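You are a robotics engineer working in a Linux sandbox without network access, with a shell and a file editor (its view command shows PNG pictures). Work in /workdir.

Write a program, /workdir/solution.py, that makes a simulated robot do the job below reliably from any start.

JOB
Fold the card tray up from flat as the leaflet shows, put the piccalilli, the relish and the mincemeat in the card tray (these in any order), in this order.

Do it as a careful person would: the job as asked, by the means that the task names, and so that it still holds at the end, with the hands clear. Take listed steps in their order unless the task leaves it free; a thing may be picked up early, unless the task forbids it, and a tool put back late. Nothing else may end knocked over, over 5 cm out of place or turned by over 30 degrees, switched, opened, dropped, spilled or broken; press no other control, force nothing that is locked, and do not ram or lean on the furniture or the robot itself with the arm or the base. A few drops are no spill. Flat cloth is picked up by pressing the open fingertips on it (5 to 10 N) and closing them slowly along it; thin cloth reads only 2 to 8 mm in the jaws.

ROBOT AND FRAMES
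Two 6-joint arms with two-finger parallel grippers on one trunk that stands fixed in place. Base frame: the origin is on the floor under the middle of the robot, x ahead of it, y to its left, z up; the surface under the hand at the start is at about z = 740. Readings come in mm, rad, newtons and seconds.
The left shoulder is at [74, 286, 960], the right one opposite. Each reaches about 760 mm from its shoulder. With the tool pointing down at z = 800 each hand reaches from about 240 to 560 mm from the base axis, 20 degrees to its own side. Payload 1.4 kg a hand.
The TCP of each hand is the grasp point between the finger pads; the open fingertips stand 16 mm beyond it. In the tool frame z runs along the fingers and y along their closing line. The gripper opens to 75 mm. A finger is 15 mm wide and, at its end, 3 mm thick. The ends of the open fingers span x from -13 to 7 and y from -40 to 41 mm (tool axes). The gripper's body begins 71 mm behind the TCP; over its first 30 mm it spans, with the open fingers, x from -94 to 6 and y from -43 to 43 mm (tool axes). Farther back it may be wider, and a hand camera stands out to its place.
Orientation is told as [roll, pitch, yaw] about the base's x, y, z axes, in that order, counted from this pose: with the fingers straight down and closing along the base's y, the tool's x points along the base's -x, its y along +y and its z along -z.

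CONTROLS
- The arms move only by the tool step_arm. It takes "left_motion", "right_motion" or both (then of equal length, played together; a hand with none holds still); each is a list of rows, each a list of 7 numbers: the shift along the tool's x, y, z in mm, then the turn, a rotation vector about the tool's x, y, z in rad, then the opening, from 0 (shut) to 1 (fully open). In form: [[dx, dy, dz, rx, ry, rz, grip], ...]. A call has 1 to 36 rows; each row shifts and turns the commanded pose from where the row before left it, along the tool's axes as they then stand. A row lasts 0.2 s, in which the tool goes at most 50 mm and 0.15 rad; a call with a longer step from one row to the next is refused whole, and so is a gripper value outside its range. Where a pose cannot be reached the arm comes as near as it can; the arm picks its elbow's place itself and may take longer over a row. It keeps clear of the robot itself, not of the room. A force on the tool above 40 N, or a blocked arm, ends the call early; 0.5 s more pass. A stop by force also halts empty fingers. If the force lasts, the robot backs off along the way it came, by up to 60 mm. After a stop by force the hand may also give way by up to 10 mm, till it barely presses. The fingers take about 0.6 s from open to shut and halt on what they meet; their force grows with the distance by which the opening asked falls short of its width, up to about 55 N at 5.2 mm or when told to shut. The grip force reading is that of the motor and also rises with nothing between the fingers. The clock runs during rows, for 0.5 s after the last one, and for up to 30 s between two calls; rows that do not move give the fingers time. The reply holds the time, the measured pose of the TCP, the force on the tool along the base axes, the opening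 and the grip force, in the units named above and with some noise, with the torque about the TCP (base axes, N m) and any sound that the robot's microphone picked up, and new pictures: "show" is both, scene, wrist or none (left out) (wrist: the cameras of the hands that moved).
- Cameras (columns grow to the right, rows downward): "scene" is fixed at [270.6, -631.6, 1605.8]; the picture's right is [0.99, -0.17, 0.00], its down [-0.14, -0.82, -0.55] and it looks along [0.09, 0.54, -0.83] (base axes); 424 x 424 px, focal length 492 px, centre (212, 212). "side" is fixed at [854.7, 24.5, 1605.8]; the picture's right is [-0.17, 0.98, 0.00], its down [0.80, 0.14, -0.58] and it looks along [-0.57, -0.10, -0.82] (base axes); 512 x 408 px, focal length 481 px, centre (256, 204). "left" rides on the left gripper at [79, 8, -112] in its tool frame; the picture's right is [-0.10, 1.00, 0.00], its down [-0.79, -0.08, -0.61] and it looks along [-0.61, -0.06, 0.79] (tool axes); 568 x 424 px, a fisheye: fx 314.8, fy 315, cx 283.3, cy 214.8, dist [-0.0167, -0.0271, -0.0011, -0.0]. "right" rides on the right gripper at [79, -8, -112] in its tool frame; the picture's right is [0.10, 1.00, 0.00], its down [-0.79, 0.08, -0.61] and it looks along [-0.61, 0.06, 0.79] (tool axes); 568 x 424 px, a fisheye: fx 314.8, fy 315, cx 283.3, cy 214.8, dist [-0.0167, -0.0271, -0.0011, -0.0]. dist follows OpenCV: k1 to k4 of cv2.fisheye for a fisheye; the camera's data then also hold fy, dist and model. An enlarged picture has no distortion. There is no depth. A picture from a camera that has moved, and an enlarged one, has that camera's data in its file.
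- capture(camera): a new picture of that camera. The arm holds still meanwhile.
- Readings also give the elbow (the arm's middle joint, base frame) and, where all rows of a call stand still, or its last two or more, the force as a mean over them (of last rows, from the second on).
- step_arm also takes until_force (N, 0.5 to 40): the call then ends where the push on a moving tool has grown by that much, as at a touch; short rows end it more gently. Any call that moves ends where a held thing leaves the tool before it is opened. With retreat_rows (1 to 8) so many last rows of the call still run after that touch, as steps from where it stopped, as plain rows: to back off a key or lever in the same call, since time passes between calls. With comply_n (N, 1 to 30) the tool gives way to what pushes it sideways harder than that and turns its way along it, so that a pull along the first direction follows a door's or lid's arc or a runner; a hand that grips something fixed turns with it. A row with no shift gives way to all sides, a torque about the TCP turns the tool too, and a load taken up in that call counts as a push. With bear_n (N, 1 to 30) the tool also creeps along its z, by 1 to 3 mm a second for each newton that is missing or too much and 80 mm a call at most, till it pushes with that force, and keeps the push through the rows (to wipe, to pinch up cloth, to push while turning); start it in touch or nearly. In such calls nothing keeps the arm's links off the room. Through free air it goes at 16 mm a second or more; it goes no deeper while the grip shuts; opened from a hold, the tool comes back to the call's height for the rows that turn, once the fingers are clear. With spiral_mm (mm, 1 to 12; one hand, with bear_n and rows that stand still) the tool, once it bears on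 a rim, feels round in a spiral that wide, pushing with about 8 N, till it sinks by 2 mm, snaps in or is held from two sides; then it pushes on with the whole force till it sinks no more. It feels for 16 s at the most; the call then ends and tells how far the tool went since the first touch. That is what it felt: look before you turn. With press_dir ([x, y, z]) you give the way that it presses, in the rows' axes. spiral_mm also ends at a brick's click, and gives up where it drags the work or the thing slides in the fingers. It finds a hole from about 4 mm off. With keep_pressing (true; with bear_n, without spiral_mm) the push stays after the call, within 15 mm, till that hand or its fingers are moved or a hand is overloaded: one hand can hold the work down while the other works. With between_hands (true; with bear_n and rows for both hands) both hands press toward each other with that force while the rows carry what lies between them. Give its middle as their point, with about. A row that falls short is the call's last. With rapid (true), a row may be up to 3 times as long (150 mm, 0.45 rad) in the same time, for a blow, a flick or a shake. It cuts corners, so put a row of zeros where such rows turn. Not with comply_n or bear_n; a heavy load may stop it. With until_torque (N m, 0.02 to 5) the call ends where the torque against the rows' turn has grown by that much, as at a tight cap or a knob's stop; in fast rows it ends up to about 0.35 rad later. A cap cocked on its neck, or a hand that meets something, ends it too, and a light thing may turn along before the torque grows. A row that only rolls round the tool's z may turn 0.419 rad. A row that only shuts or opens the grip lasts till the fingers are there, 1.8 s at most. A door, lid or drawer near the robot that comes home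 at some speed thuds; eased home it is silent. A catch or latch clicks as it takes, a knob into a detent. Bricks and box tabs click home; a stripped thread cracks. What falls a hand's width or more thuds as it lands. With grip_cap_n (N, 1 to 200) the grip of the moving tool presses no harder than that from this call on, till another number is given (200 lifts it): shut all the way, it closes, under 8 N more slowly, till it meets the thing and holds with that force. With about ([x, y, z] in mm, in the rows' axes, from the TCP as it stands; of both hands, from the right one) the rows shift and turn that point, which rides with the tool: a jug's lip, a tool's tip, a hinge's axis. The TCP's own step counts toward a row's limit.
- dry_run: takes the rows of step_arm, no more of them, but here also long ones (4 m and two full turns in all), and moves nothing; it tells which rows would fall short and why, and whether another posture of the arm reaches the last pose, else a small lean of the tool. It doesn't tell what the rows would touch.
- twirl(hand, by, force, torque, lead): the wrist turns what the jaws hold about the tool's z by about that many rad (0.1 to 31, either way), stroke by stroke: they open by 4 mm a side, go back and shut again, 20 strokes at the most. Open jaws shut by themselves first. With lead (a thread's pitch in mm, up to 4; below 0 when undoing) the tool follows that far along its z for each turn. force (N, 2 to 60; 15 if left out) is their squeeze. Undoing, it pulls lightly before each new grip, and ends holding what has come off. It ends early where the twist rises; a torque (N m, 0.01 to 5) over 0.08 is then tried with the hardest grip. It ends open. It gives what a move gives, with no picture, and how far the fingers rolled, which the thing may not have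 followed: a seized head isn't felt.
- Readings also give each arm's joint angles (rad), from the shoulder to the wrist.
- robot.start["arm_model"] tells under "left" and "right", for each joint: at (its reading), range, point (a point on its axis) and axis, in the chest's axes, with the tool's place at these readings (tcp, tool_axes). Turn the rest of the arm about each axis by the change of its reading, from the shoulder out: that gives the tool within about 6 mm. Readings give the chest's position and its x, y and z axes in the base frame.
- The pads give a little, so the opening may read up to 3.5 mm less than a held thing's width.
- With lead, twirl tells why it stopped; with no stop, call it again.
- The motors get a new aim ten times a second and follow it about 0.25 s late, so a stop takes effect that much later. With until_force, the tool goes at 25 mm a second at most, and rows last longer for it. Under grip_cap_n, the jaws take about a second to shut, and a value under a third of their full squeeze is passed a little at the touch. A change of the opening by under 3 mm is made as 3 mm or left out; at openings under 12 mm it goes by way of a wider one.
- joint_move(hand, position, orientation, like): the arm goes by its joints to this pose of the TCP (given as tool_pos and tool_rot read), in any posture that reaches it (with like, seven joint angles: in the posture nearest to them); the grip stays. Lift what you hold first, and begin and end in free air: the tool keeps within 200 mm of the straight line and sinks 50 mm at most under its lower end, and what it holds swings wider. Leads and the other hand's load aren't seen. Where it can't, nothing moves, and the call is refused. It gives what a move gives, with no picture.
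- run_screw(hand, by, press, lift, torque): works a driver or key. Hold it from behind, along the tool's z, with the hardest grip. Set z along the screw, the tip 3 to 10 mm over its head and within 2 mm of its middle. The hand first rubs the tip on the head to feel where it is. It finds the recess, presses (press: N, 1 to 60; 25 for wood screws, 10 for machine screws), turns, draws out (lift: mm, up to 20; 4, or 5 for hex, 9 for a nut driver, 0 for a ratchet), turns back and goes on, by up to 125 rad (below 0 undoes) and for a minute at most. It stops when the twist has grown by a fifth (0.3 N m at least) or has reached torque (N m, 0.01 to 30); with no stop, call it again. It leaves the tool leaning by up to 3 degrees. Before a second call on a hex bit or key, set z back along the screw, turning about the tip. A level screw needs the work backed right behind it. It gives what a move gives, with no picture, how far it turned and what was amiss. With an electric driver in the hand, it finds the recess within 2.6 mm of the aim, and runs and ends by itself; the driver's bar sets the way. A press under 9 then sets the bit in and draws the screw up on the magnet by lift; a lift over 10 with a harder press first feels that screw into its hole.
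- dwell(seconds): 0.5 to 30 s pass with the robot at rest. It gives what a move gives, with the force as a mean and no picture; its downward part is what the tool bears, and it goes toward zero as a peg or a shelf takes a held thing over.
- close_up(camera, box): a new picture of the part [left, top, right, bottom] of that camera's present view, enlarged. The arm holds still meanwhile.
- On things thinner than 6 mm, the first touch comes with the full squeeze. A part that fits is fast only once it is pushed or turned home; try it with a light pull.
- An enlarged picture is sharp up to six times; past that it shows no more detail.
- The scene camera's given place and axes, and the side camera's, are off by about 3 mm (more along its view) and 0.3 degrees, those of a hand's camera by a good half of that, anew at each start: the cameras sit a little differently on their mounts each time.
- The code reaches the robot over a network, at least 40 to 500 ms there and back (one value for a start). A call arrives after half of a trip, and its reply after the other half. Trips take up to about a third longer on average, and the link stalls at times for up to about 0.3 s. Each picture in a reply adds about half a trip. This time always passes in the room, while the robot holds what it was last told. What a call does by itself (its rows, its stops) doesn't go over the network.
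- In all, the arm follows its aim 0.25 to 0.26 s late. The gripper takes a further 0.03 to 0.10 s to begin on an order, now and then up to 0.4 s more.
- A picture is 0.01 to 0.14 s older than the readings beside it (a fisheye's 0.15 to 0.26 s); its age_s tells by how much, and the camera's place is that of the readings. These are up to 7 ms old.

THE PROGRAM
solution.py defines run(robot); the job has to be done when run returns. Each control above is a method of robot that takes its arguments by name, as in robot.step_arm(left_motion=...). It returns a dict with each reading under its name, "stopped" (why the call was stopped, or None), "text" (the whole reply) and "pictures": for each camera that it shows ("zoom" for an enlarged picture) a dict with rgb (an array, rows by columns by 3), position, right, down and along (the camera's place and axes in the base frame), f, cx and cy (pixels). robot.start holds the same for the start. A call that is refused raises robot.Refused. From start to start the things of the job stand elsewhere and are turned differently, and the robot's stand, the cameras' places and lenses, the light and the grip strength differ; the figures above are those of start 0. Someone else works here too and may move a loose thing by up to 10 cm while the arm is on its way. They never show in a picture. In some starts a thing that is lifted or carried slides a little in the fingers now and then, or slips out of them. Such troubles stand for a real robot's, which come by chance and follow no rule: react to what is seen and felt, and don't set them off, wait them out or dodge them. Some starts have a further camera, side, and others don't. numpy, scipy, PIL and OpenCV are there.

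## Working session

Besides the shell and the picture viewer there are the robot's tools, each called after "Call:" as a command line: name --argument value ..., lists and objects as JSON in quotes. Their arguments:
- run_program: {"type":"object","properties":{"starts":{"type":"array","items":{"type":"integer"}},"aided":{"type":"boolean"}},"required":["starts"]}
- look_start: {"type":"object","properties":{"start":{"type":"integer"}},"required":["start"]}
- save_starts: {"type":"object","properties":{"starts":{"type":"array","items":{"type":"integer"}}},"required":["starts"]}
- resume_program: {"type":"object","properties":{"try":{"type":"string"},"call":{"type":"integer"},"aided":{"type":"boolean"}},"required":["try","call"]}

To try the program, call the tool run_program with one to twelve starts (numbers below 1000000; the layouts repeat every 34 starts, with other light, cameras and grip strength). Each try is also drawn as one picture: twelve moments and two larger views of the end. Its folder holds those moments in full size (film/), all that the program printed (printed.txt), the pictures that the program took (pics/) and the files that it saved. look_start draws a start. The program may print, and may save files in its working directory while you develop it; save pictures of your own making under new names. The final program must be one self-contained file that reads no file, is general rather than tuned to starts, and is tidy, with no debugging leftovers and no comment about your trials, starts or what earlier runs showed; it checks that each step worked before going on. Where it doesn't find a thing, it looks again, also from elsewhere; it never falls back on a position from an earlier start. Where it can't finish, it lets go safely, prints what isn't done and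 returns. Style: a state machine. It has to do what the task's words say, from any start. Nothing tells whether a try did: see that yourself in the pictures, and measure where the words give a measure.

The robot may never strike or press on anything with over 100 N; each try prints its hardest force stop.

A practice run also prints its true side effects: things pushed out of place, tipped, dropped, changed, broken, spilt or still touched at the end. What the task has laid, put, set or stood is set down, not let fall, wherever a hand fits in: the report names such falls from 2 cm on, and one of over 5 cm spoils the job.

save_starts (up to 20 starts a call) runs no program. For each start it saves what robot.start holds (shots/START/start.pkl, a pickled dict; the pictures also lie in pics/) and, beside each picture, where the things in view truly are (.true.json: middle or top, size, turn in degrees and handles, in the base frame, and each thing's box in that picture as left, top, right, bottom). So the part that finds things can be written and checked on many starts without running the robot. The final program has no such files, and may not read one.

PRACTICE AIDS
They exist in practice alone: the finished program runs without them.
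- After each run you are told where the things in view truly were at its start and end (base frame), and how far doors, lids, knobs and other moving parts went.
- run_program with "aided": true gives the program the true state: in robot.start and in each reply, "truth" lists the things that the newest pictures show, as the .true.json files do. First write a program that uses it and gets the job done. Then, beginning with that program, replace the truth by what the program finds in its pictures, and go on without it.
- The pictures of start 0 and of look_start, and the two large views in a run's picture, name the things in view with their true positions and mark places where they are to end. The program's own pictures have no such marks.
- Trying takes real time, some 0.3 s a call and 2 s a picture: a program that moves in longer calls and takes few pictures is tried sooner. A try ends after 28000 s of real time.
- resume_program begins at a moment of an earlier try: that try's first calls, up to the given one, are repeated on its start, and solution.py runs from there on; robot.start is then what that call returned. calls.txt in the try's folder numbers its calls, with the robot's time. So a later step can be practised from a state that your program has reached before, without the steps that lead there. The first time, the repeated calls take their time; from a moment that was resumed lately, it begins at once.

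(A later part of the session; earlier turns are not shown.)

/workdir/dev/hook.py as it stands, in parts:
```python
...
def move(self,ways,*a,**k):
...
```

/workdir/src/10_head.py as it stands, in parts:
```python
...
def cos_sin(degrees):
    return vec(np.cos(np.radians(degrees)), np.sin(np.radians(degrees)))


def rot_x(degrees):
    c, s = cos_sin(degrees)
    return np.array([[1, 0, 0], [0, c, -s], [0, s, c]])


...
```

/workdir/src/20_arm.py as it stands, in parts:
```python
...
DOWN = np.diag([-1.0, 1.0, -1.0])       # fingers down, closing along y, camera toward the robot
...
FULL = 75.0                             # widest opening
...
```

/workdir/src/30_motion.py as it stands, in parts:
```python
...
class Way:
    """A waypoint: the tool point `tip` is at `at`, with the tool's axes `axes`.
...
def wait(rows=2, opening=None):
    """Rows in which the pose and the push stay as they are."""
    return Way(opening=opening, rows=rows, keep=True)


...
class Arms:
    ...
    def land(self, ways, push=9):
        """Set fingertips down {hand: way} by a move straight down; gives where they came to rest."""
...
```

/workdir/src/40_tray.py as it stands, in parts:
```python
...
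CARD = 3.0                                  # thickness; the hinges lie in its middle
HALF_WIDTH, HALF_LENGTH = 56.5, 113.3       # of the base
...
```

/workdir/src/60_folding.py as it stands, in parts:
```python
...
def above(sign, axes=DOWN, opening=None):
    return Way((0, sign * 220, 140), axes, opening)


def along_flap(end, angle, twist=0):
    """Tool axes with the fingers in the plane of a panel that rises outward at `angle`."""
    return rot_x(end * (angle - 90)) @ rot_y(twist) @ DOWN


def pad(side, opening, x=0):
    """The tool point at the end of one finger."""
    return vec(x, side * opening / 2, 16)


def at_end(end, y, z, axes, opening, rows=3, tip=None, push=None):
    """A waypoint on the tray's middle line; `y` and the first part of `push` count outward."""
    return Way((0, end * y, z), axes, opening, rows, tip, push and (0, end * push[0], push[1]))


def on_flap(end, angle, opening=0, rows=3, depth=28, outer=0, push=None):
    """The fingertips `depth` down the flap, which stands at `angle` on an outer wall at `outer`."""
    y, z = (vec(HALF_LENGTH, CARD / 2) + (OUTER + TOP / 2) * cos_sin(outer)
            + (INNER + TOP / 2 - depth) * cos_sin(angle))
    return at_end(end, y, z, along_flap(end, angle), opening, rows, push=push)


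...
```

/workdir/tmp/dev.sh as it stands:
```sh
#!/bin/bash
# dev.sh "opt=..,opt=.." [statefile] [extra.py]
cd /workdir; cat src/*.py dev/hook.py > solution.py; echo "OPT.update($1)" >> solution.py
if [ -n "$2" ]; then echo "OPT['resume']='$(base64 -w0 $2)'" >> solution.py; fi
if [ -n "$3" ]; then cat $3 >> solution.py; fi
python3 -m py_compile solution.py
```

```bash
cd /workdir; cat > tmp/brief.sh <<'E'
#!/bin/bash
# brief.sh run  : one line per step
for d in /workdir/runs/$1*; do echo "== $(basename $d)"; grep -v '^   #[0-9]* [lr] \[' $d/log.txt | grep -v '^        ' | sed 's/ | err.*tilt/ t/; s/the commanded pose is now.*//; s/(the readings.*//; s/ t[0-9]* / /; s/step_arm stopped in//; s/-0 /0 /g' | awk '/^@/{printf "\n%s",$0;next}{printf " %s",$0}' | sed 's/   */ /g; s/ true / /; s/ t 0//' | cut -c1-${2:-170}; echo; done
E
chmod +x tmp/brief.sh; tmp/brief.sh 076
```

```text
== 076_start16

@0 survey blank 424,-84,2.0 W 0 home (392, -10, -11) jars [[666.0, -202.0], [617.0, 121.0], [631.0, 10.0]]
@15 drag 403,-14,-3.0 W 0 0 E 0 0 0 0 L 0 0 0 R 0 0 0 0
@28 drag 391,-9,-9.0 W 0 0 E 0 0 0 0 L 0 0 0 R 0 0 0 0
@41 tune 391,-9,-9.0 W 0 0 E 0 0 0 0 L 0 0 0 R 0 0 0 0 res [1.9 1.9 0.9 1.3 0.9 1.5 1. 1. 1.6 1.2 0.6 1.3] lift [1.1 1.4] mount [array([ 0.2, -0.9, 0.3]), array([ 2.8, 0.
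@63 pry_flap 1 391,-9,-9.0 W 0 0 E 0 0 0 0 L 0 2 31 R 0 0 0 0
@74 crease_flap 1 390,-14,-9.0 W 0 0 E 0 0 0 0 L 0 0 53 R 0 0 0 0
@82 pry_flap -1 391,-14,-9.0 W 0 0 E 0 0 0 0 L 0 0 53 R 0 2 34 0
@93 crease_flap -1 391,-3,-8.0 W 0 0 E 0 0 0 0 L 0 0 53 R 0 0 53 0
@101 raise_wall -1 396,-3,-10.0 W 1 66 E 0 0 1 0 L 0 2 53 R 0 0 52 0
@113 press_wall -1 #115 row 16 (right hand): the force on the tool passed its limit at 43 N press_wall: stopped in row 16 (right hand): the force on the tool passed its l
@116 recover recover: a pose is out of the right arm's reach
@117 recover recover: a pose is out of the right arm's reach
@118 recover recover: a pose is out of the right arm's reach
@119 recover recover: a pose is out of the right arm's reach
@120 recover recover: a pose is out of the right arm's reach
@121 recover recover: a pose is out of the right arm's reach
@122 recover recover: a pose is out of the right arm's reach
@123 recover recover: a pose is out of the right arm's reach
@124 recover recover: a pose is out of the right arm's reach
@125 recover recover: a pose is out of the right arm's reach
@126 recover recover: a pose is out of the right arm's reach
@127 recover recover: a pose is out of the right arm's reach
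@128 recover recover: a pose is out of the right arm's reach
@129 recover recover: a pose is out of the right arm's reach
@130 recover recover: a pose is out of the right arm's reach
@131 recover recover: a pose is out of the right arm's reach
@132 recover recover: a pose is out of the right arm's reach
@133 recover recover: a pose is out of the right arm's reach
@134 recover recover: a pose is out of the right arm's reach
@135 recover recover: a pose is out of the right arm's reach
@136 recover recover: a pose is out of the right arm's reach
@137 recover recover: a pose is out of the right arm's reach
@138 recover recover: a pose is out of the right arm's reach
@139 recover recover: a pose is out of the right arm's reach
@140 recover recover: a pose is out of the right arm's reach Not done: the tray is not folded and locked end #141 clicks 0

== 076_start19

@0 survey blank 362,51,-7.2 W 0 home (392, -10, -11) jars [[605.0, -151.0], [248.0, 277.0], [278.0, -184.0]]
@15 park 2
@22 park 1 361,47,-7.0 W 0 0 E 0 0 0 0 L 0 0 0 R 0 0 0 0
@35 drag 389,-8,-12.0 W 0 0 E 0 0 0 0 L 0 0 0 R 0 0 0 0
@48 tune 389,-8,-12.0 W 0 0 E 0 0 0 0 L 0 0 0 R 0 0 0 0 res [1.6 2.9 0.9 0.7 1.5 2.1 1.9 1.5 2. 1.2 1.6 1.8] lift [0.2 1.7] mount [array([ 0.2, 0.3, -4.5]), array([ 1.8, 
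@70 pry_flap 1 389,-8,-12.0 W 0 0 E 0 0 0 0 L 0 2 34 R 0 0 0 0
@81 crease_flap 1 #82 row 17 (left hand): the arm was blocked; crease_flap: stopped in row 17 (left hand): the arm was blocked; 
@83 recover 389,-8,-12.0 W 0 0 E 0 0 0 0 L 0 2 34 R 0 0 0 0
@93 crease_flap 1 #94 row 18 (left hand): the arm was blocked; crease_flap: stopped in row 18 (left hand): the arm was blocked; 
@95 recover 389,-8,-12.0 W 0 0 E 0 0 0 0 L 0 2 34 R 0 0 0 0
@105 crease_flap 1 #106 row 18 (left hand): the arm was blocked (forearm on something outside); crease_flap: stopped in row 18 (left hand): the arm was blocked (forearm o
@107 recover 389,-8,-12.0 W 0 0 E 0 0 0 0 L 0 2 34 R 0 0 0 0
@117 crease_flap 1 #118 row 18 (left hand): the arm was blocked; crease_flap: stopped in row 18 (left hand): the arm was blocked; 
@119 recover 389,-8,-12.0 W 0 0 E 0 0 0 0 L 0 2 34 R 0 0 0 0
@129 crease_flap 1 #130 row 20 (left hand): the arm was blocked; crease_flap: stopped in row 20 (left hand): the arm was blocked; 
@131 recover 389,-8,-12.0 W 0 0 E 0 0 0 0 L 0 2 34 R 0 0 0 0
@141 finish Not done: the tray is not folded and locked end #142 clicks 0

== 076_start2

@0 survey blank 432,-51,4.3 W 0 home (392, -10, -11) jars [[445.0, 313.0], [315.0, -362.0], [494.0, -388.0]]
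@15 park 1
@22 park 2
@29 park 0 433,-54,4.0 W 0 0 E 0 0 0 0 L 0 0 0 R 0 0 0 0
@42 drag 391,-15,-6.0 W 0 0 E 0 0 0 0 L 0 0 0 R 0 0 0 0
@55 drag 393,-13,-8.0 W 0 0 E 0 0 0 0 L 0 0 0 R 0 0 0 0
@68 drag 395,-13,-9.0 W 0 0 E 0 0 0 0 L 0 0 0 R 0 0 0 0
@81 tune 395,-13,-9.0 W 0 0 E 0 0 0 0 L 0 0 0 R 0 0 0 0 res [1.9 2.3 0.8 0.8 1.3 1.7 1.6 0.6 0.8 1. 1.8 1.3] lift [0.2 1.3] mount [array([ 1. , 0.6, -2.2]), array([ 0.9, 
@103 pry_flap 1 395,-13,-9.0 W 0 0 E 0 0 0 0 L 0 2 32 R 0 0 0 0
@114 crease_flap 1 392,-21,-10.0 W 0 0 E 0 0 0 0 L 0 0 53 R 0 0 0 0
@122 pry_flap -1 392,-21,-10.0 W 0 0 E 0 0 0 0 L 0 0 53 R 0 1 37 0
@133 crease_flap -1 392,-11,-10.0 W 0 0 E 0 0 0 0 L 0 0 53 R 0 0 53 0
@141 raise_wall -1 401,-14,-10.0 W 1 64 E 0 0 0 0 L 0 2 53 R 0 0 53 0
@153 press_wall -1 408,-14,-10.0 W 1 85 E 0 -8 0 -8 L 0 2 53 R 0 0 53 0
@163 raise_wall 1 390,-16,-11.0 W 66 85 E 0 -5 0 -5 L 0 1 53 R 0 0 53 0
@175 press_wall 1 389,-16,-11.0 W 85 85 E -7 -5 -7 -5 L 0 1 53 R 0 0 53 0
@185 fold_ear 1 1 391,-15,-8.0 W 82 84 E 83 -5 -7 -5 L 0 1 53 R 0 0 53 0
@207 fold_ear 1 -1 391,-14,-8.0 W 82 85 E 83 91 -7 -5 L 0 1 53 R 0 0 53 0
@229 fold_ear -1 1 390,-15,-10.0 W 82 85 E 83 91 86 -5 L 0 1 53 R 0 0 53 0
@251 fold_ear -1 -1 388,-15,-10.0 W 82 85 E 83 91 86 89 L 0 1 53 R 0 0 52 0
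@273 crease_top 1 387,-20,-10.0 W 82 85 E 83 91 86 89 L 22 3 53 R 0 0 52 0
@303 roll_end 1 #322 row 5 (left hand): the held thing left the tool; #333 row 3 (left hand): the held thing left the tool; 387,-21,-10.0 W 80 81 E 83 90 86 89 L 46 2 40 
@350 roll_end 1 Not done: the tray is not folded and locked end #350 clicks 0

== 076_start30

@0 survey blank 514,94,-57.8 W 0 home (398, -10, -11) jars [[463.0, -149.0], [583.0, -287.0], [472.0, 374.0]]
@15 park 0
@22 park 2
@25 seek_jars 502,97,-58.0 W 0 0 E 0 0 0 0 L 0 0 0 R 0 0 0 0
@46 park 1 502,97,-58.0 W 0 0 E 0 0 0 0 L 0 0 0 R 0 0 0 0
@59 drag drag: a pose is out of the left arm's reach
@59 recover 502,97,-58.0 W 0 0 E 0 0 0 0 L 0 0 0 R 0 0 0 0
@67 drag drag: a pose is out of the left arm's reach
@67 recover 502,97,-58.0 W 0 0 E 0 0 0 0 L 0 0 0 R 0 0 0 0
@75 drag drag: a pose is out of the left arm's reach
@75 recover 502,97,-58.0 W 0 0 E 0 0 0 0 L 0 0 0 R 0 0 0 0
@83 drag drag: a pose is out of the left arm's reach
@83 recover 502,97,-58.0 W 0 0 E 0 0 0 0 L 0 0 0 R 0 0 0 0
@91 drag drag: a pose is out of the left arm's reach
@91 recover 502,97,-58.0 W 0 0 E 0 0 0 0 L 0 0 0 R 0 0 0 0
@99 drag drag: a pose is out of the left arm's reach
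@99 recover 502,97,-58.0 W 0 0 E 0 0 0 0 L 0 0 0 R 0 0 0 0
@107 drag drag: a pose is out of the left arm's reach
@107 recover 502,97,-58.0 W 0 0 E 0 0 0 0 L 0 0 0 R 0 0 0 0
@115 drag drag: a pose is out of the left arm's reach
@115 recover 502,97,-58.0 W 0 0 E 0 0 0 0 L 0 0 0 R 0 0 0 0
@123 drag drag: a pose is out of the left arm's reach
@123 recover 502,97,-58.0 W 0 0 E 0 0 0 0 L 0 0 0 R 0 0 0 0
@131 drag drag: a pose is out of the left arm's reach
@131 recover 502,97,-58.0 W 0 0 E 0 0 0 0 L 0 0 0 R 0 0 0 0
@139 drag drag: a pose is out of the left arm's reach
@139 recover 502,97,-58.0 W 0 0 E 0 0 0 0 L 0 0 0 R 0 0 0 0
@147 drag drag: a pose is out of the left arm's reach
@147 recover 502,97,-58.0 W 0 0 E 0 0 0 0 L 0 0 0 R 0 0 0 0
@155 finish Not done: the tray is not folded and locked end #156 clicks 0
```

```bash
cd /workdir; sed -n '/^@273/,/^@350/p' runs/076_start2/log.txt | sed 's/^        .* W/      W/; s/ R 0 0 5.*//' | awk '/^      W/{printf " |%s",$0;next}{printf "\n%s",$0}' | sed 's/  */ /g' | cut -c1-170 | head -48
```

```text
@273 t0 crease_top 1
 #274 l [ -2. 223.6 141.3] e[-2. 3.6 1.3] F[ 2. -0. 0.] w36.0 g0 | W 82 85 E 83 91 86 89 L -0 1 53
 #276 r [ -6.9 -44.1 111.4] e[3.1 0.9 1.4] F[-5. -3. 1.] w0.0 g41 | W 82 85 E 83 91 86 89 L -0 1 53
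 #278 r [-11.6 -43.7 3.5] e[-1.6 1.3 9.5] F[ -1. 3. -13.] w0.0 g41 | W 82 85 E 83 91 86 89 L -0 1 53
 #280 r [ -7.9 -41.7 4.3] e[3.7 1.9 0.8] F[ -3. -3. -16.] w0.0 g40 | W 82 85 E 83 91 86 89 L -0 1 53
 #282 l [ 2.1 178. 19.6] e[2.1 3.5 1.2] F[-4. -0. 0.] w2.0 g53 | W 82 85 E 83 91 86 89 L -0 3 57
 #284 l [ 5. 123.8 75.7] e[5. 8. 3.4] F[-5. -3. -5.] w2.0 g53 | W 82 85 E 86 91 86 89 L 75 -1 16
 #286 l [ -1.1 144.4 54. ] e[-1.1 29.9 6. ] F[ 1. -9. -7.] w9.5 g13 | W 82 85 E 83 91 86 89 L 34 6 72
 #288 l [ 0.1 140.6 51.6] e[ 0.1 26.1 6.6] F[-2. -7. -7.] w10.0 g7 | W 82 85 E 83 91 86 89 L 34 7 71
 #290 l [ 1.1 145.9 54.7] e[ 1.1 31.4 3.7] F[-3. -8. -4.] w3.0 g15 | W 82 85 E 83 91 86 89 L 37 3 58
 #292 l [ -1.8 157.4 21.6] e[-1.8 -0.7 2.9] F[ 1. 2. -7.] w2.8 g13 | W 82 85 E 83 91 86 89 L -0 6 102
 #294 l [ 5.9 222.6 141.1] e[5.9 2.6 1.1] F[-7. -0. -1.] w39.8 g0 | W 82 85 E 83 91 86 89 L -0 3 53
 #296 r [ -1.1 -218.7 140.8] e[-1.1 1.3 0.8] F[2. 0. 1.] w0.0 g41 | W 82 85 E 83 91 86 89 L 22 3 53
 true 387,-20,-10.0 W 82 85 E 83 91 86 89 L 22 3 53
@303 t0 roll_end 1
 #304 l [ 3.8 222.9 141.4] e[3.8 2.9 1.4] F[-6. 1. 0.] w75.0 g0 | W 82 85 E 83 91 86 89 L 22 3 53
 #306 r [ -7.3 -43.9 111.2] e[2.7 1.1 1.2] F[-4. -4. 1.] w0.0 g41 | W 82 85 E 83 91 86 89 L 22 3 53
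 #308 r [-11.7 -43.9 3.4] e[-1.7 1.1 9.4] F[ -1. 3. -12.] w0.0 g41 | W 82 85 E 83 91 86 89 L 22 3 53
 #310 r [ -8. -44. 3.9] e[ 3.7 -0. 0.5] F[ -1. -2. -14.] w0.0 g40 | W 82 85 E 83 91 86 89 L 22 3 53
 #312 l [ 4.1 117.3 54.4] e[ 4.1 -4.7 16.4] F[ -1. -7. -14.] w51.8 g0 | W 82 85 E 86 91 86 89 L 74 1 53
 #314 l [ 3.4 140.6 39.9] e[ 3.4 19.6 3.9] F[-0. -7. -9.] w47.8 g3 | W 82 85 E 83 91 86 89 L 45 2 56
 #316 l [ -3.1 132. 33.1] e[-3.1 12. 1.1] F[ 3. -4. -1.] w38.8 g0 | W 82 85 E 83 91 86 89 L 60 2 54
 #318 l [ -2.4 130.2 25.7] e[-2.4 12.2 1.7] F[ 2. -1. -2.] w27.2 g0 | W 82 82 E 83 90 86 89 L 62 2 53
 #320 l [ 1.5 119.7 23.5] e[1.5 2.7 4.5] F[-1. 2. -5.] w16.0 g6 | W 81 82 E 86 90 86 89 L 75 1 37
 #322 step_arm stopped in row 5 (left hand): the held thing left the tool; the commanded pose is now the measured one
 #323 l [ -0.3 111. 23.8] e[0.2 0.2 0. ] F[-0. -1. -0.] w12.2 g2 | W 80 82 E 87 90 86 89 L 80 1 26
 #325 l [ -1.6 109.5 32. ] e[-1.6 -0.5 -4. ] F[-0. -0. 4.] w12.2 g1 | W 79 82 E 87 90 86 89 L 80 1 25 R 1 0 52 t1
 #327 l [ -2.8 110.9 32.2] e[-2.8 0.9 -0.8] F[ 3. -1. 0.] w8.5 g2 | W 79 82 E 88 90 86 89 L 85 -1 18 R 1 0 52 t1
 #329 l [ -0.8 110.9 28.8] e[-0.8 0.9 -0.2] F[ 1. 0. -5.] w8.5 g2 | W 79 82 E 88 90 86 89 L 85 -0 18 R 1 0 52 t0
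 #331 l [ 3.3 109.6 27.6] e[ 3.3 -0.4 2.6] F[ -3. 2. -15.] w9.5 g8 | W 79 82 E 88 90 86 89 L 84 -0 22 R 1 0 52 t0
 #333 step_arm stopped in row 3 (left hand): the held thing left the tool; the commanded pose is now the measured one
 #335 l [ -0.9 112.7 24.2] e[-0.9 2.7 4.2] F[ 2. -2. -22.] w9.0 g5 | W 79 82 E 88 90 86 89 L 84 -0 21 R 1 0 52 t0
 #337 l [ -2. 112.9 23. ] e[-2. 2.9 8. ] F[ 1. -1. -28.] w9.2 g6 | W 79 82 E 88 90 86 89 L 84 -0 21 R 1 0 52 t0
 #339 l [ -0.1 220.3 135.8] e[-0.1 0.3 -4.2] F[0. 0. 3.] w30.2 g0 | W 80 81 E 88 90 86 89 L 46 2 40 R 1 0 52 t0
 #341 r [ 0.4 -218.4 138.8] e[ 0.4 1.6 -1.2] F[-0. -1. 1.] w0.0 g40 | W 80 81 E 83 90 86 89 L 46 2 40 R 1 0 52 t0
 true 387,-21,-10.0 W 80 81 E 83 90 86 89 L 46 2 40 R 1 0 52 | err [-2.8 2.3 -0.1] {10: 17, 11: -16} 0.94 tilt 0
@350 t0 roll_end 1
```

View /workdir/runs/076_start19/film.png

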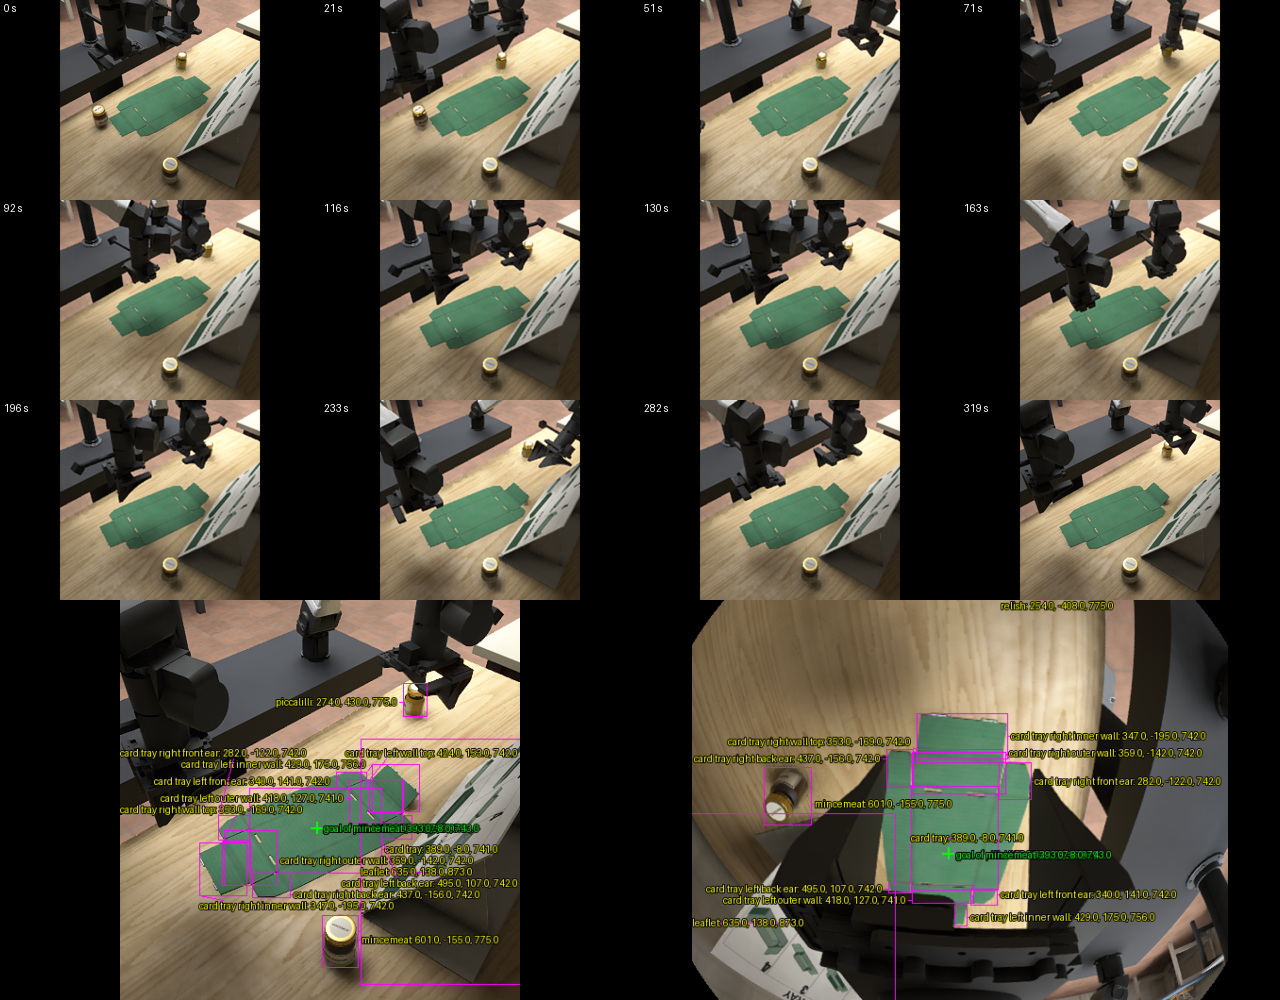

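```bash
cd /workdir; cp src/60_folding.py dev/old_folding.py; cat > dev/x1.py <<'E'
def hold_down(arms, sign, at, axes, force):
    arms.move({sign: [Way((*at, 110), axes, 0)]})
    spot = arms.land({sign: Way((*at, CARD), axes, 0)})[sign]
    arms.move({sign: [Way(spot, rows=2, force=(0, 0, -force))]})
    return spot
def crease_top(arms, end):
    def lifted(outer, angle):
        c, s = cos_sin(outer)
        return on_flap(end, angle, depth=30, outer=outer, push=(-3.5 * s, 3 * c))
    def rest(outer,angle,*a,**k): return on_flap(end, angle, *a, outer=outer, **{'depth':30,**k})
    def outside(y, z, lean, opening, push=None,rows=3):
        return at_end(end, y, z, along_flap(end, 90 - lean), opening,rows, tip=pad(end, opening), push=push)
    def under(outer):
        c,s=cos_sin(outer); push=np.interp(outer,(45,90),(0,6))
        return outside(HALF_LENGTH+42*c+1.5*s,1.5+42*s-1.5*c,50,FULL,(-push*s,push*c))
    def hold(out,down=17,rows=3): return Way(spot,rows=rows,force=(0,end*out,-down))
    arms.move({end: [above(end, DOWN, 36)]})
    spot = hold_down(arms, -end, (-10, -end * 45), rot_x(18 * end) @ DOWN, 17)
    arms.move({end: [on_flap(end, 60, 36, depth=-30), on_flap(end, 60, 36, depth=30), on_flap(end, 60, rows=4, depth=30), wait()]})
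    arms.move({end: [lifted(*a) for a in ((10, 70), (25, 85), (45, 95), (65, 105), (80, 115), (90, 120))] + [wait(8)],-end:[hold(0,rows=9),hold(2.5,rows=9)]})
    arms.move({end: [rest(70,110),rest(48,100),wait(3,36),wait(1),rest(48,100,36,depth=-25)],-end:[hold(0)]})
    arms.move({end: [outside(200, 90, 50, FULL), outside(185, 50, 50, FULL), outside(150, 21, 50, FULL)]})
    arms.move({end: [under(a) for a in(50,65,78,90)]+[wait()],-end:[hold(0),hold(4,rows=9)]})
    for z,L,w,F in ((42,48,50,(-6,-1)),(42,22,42,(-5,-3)),(39,0,35,(-4,-3)),(32,0,29,(-4,-3)),(26,0,22,(-4,-3)),(22,0,16,(-4,-2)),(21,0,12,(-3,-2)),(21,0,9,(-3,-2))):
        arms.move({end:[outside(116.3,z,L,w,F),wait(1)]})
    JOB.arms.robot.r.close_up(camera='scene',box=[100,60,330,290])
    raise SystemExit
E
cat > tmp/vlog.sh <<'E'
#!/bin/bash
cd /workdir; d=${1:-$(ls -d runs/*|tail -1)}; echo $d
sed 's/^        [0-9]*,\(-*[0-9]*\),[-0-9.]* W/      W/; s/the commanded pose is now.*//; s/(the readings.*//; s/ | err.*//' $d/log.txt | awk '/^      W/{printf " |%s",$0;next}{printf "\n%s",$0}' | sed 's/  */ /g; s/\. / /g; s/\.\]/]/g; s/-0 /0 /g; s/ t0//; s/ r \[[^|]*|/ |/' | cut -c1-${2:-160}; echo; grep -A12 Traceback $d/printed.txt|tail -3
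E
chmod +x tmp/vlog.sh; tmp/dev.sh "truth_hinges=True,verbose=('crease_top',)" runs/076_start2/state273.pkl dev/x1.py
```

```text
(no output)
```

Call:
resume_program --try "076_start2" --call 273 --aided true

```text
start 2: the program crashed; ended at 720 s after 1 calls; force stops 0; side effects: none; picture: runs/077_start2/film.png
truly, at the start (base frame, mm): card tray middle [433.0, -54.0, 741.0], turned 94.0 degrees; piccalilli middle [446.0, 307.0, 775.0], turned -116.0 degrees; card tray inside top [429.0, -54.0, 743.0], turned 94.0 degrees; relish middle [494.0, -391.0, 775.0], turned -99.0 degrees; mincemeat middle [315.0, -364.0, 775.0], turned -59.0 degrees; card tray right back ear middle [345.0, 75.0, 741.0], turned to -0.0 degrees (shut 90.0, open 0.0); card tray back wall middle [353.0, -60.0, 741.0], turned to -0.0 degrees (shut 90.0, open 0.0); card tray right outer wall middle [424.0, 83.0, 741.0], turned to 0.0 degrees (shut 90.0, open 0.0); card tray right wall top middle [422.0, 110.0, 741.0], turned to -0.0 degrees (shut 90.0, open 0.0); card tray right inner wall middle [420.0, 137.0, 741.0], turned to -0.0 degrees (shut 90.0, open 0.0); card tray left back ear middle [363.0, -194.0, 741.0], turned to 0.0 degrees (shut 90.0, open 0.0); card tray left inner wall middle [446.0, -245.0, 741.0], turned to -0.0 degrees (shut 90.0, open 0.0); card tray right front ear middle [503.0, 85.0, 741.0], turned to 0.0 degrees (shut 90.0, open 0.0); card tray left wall top middle [445.0, -219.0, 741.0], turned to -0.0 degrees (shut 90.0, open 0.0); card tray left outer wall middle [443.0, -191.0, 741.0], turned to 0.0 degrees (shut 90.0, open 0.0); card tray front wall middle [514.0, -49.0, 741.0], turned to -0.0 degrees (shut 90.0, open 0.0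)
truly, at the end (base frame, mm): card tray middle [388.0, -15.0, 742.0], turned 80.0 degrees; piccalilli middle [465.0, 381.0, 775.0], turned -147.0 degrees; card tray inside top [384.0, -14.0, 743.0], turned 80.0 degrees; relish middle [525.0, -393.0, 775.0], turned -69.0 degrees; mincemeat middle [318.0, -421.0, 775.0], turned -60.0 degrees; card tray right front ear middle [443.0, 90.0, 767.0], turned to 83.0 degrees (shut 90.0, open 0.0); card tray right inner wall middle [421.0, 164.0, 761.0], turned to 52.8 degrees (shut 90.0, open 0.0); card tray left front ear middle [403.0, -131.0, 767.0], turned to 86.0 degrees (shut 90.0, open 0.0); card tray left back ear middle [335.0, -118.0, 766.0], turned to 88.9 degrees (shut 90.0, open 0.0); card tray left inner wall middle [356.0, -194.0, 761.0], turned to 52.5 degrees (shut 90.0, open 0.0); card tray right back ear middle [375.0, 99.0, 766.0], turned to 91.0 degrees (shut 90.0, open 0.0); card tray right wall top middle [418.0, 147.0, 742.0], turned to 1.1 degrees (shut 90.0, open 0.0); card tray right outer wall middle [413.0, 120.0, 742.0], turned to -0.0 degrees (shut 90.0, open 0.0); card tray left outer wall middle [364.0, -150.0, 742.0], turned to 0.1 degrees (shut 90.0, open 0.0); card tray left wall top middle [359.0, -177.0, 742.0], turned to 0.4 degrees (shut 90.0, open 0.0); card tray front wall middle [447.0, -26.0, 765.0], turned to 82.4 degrees (shut 90.0, open 0.0)
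truly, parts that move: card tray right back ear turns from 90 (shut) to 0 (open) degrees: -0 at the start, -19.1 to 163.6 on the way, 91 at the end; card tray back wall turns from 90 (shut) to 0 (open) degrees: -0 at the start, -0 to 142.9 on the way, 85.3 at the end; card tray right outer wall turns from 90 (shut) to 0 (open) degrees: 0 at the start, -0.6 to 2.6 on the way, -0 at the end; card tray right wall top turns from 90 (shut) to 0 (open) degrees: -0 at the start, -0.1 to 9.2 on the way, 1.1 at the end; card tray right inner wall turns from 90 (shut) to 0 (open) degrees: -0 at the start, -0 to 66.1 on the way, 52.8 at the end; card tray left back ear turns from 90 (shut) to 0 (open) degrees: 0 at the start, -19.1 to 165.7 on the way, 88.9 at the end; card tray left inner wall turns from 90 (shut) to 0 (open) degrees: -0 at the start, -0.1 to 76.1 on the way, 52.5 at the end; card tray right front ear turns from 90 (shut) to 0 (open) degrees: 0 at the start, -19.3 to 144.9 on the way, 83 at the end
Traceback (most recent call last):
  File "solution.py", line 1820, in run
    try: JOB.run()
         ~~~~~~~^^
  File "solution.py", line 1438, in run
    state = state[0](*state[1:])
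  File "solution.py", line 1800, in g
    if self.room: open('state%03d.pkl'%spy.n,'wb').write(zlib.compress(pickle.dumps((spy.n,name,a,*snapshot(self)))))
                                                                       ~~~~~~~~~~~~^^^^^^^^^^^^^^^^^^^^^^^^^^^^^^^^
AttributeError: Can't get local object 'run.<locals>.<lambda>'
```

```bash
cd /workdir; tmp/vlog.sh
```

```text
runs/077_start2

@274 t719 crease_top 1
Traceback (most recent call last):
 File "solution.py", line 1820, in run
 try: JOB.run()
 ~~~~~~~^^
 File "solution.py", line 1438, in run
 state = state[0](*state[1:])
 File "solution.py", line 1800, in g
 if self.room: open('state%03d.pkl'%spy.n,'wb').write(zlib.compress(pickle.dumps((spy.n,name,a,*snapshot(self)))))
 ~~~~~~~~~~~~^^^^^^^^^^^^^^^^^^^^^^^^^^^^^^^^
AttributeError: Can't get local object 'run.<locals>.<lambda>'

  File "solution.py", line 1800, in g
    if self.room: open('state%03d.pkl'%spy.n,'wb').write(zlib.compress(pickle.dumps((spy.n,name,a,*snapshot(self)))))
                                                                       ~~~~~~~~~~~~^^^^^^^^^^^^^^^^^^^^^^^^^^^^^^^^
```

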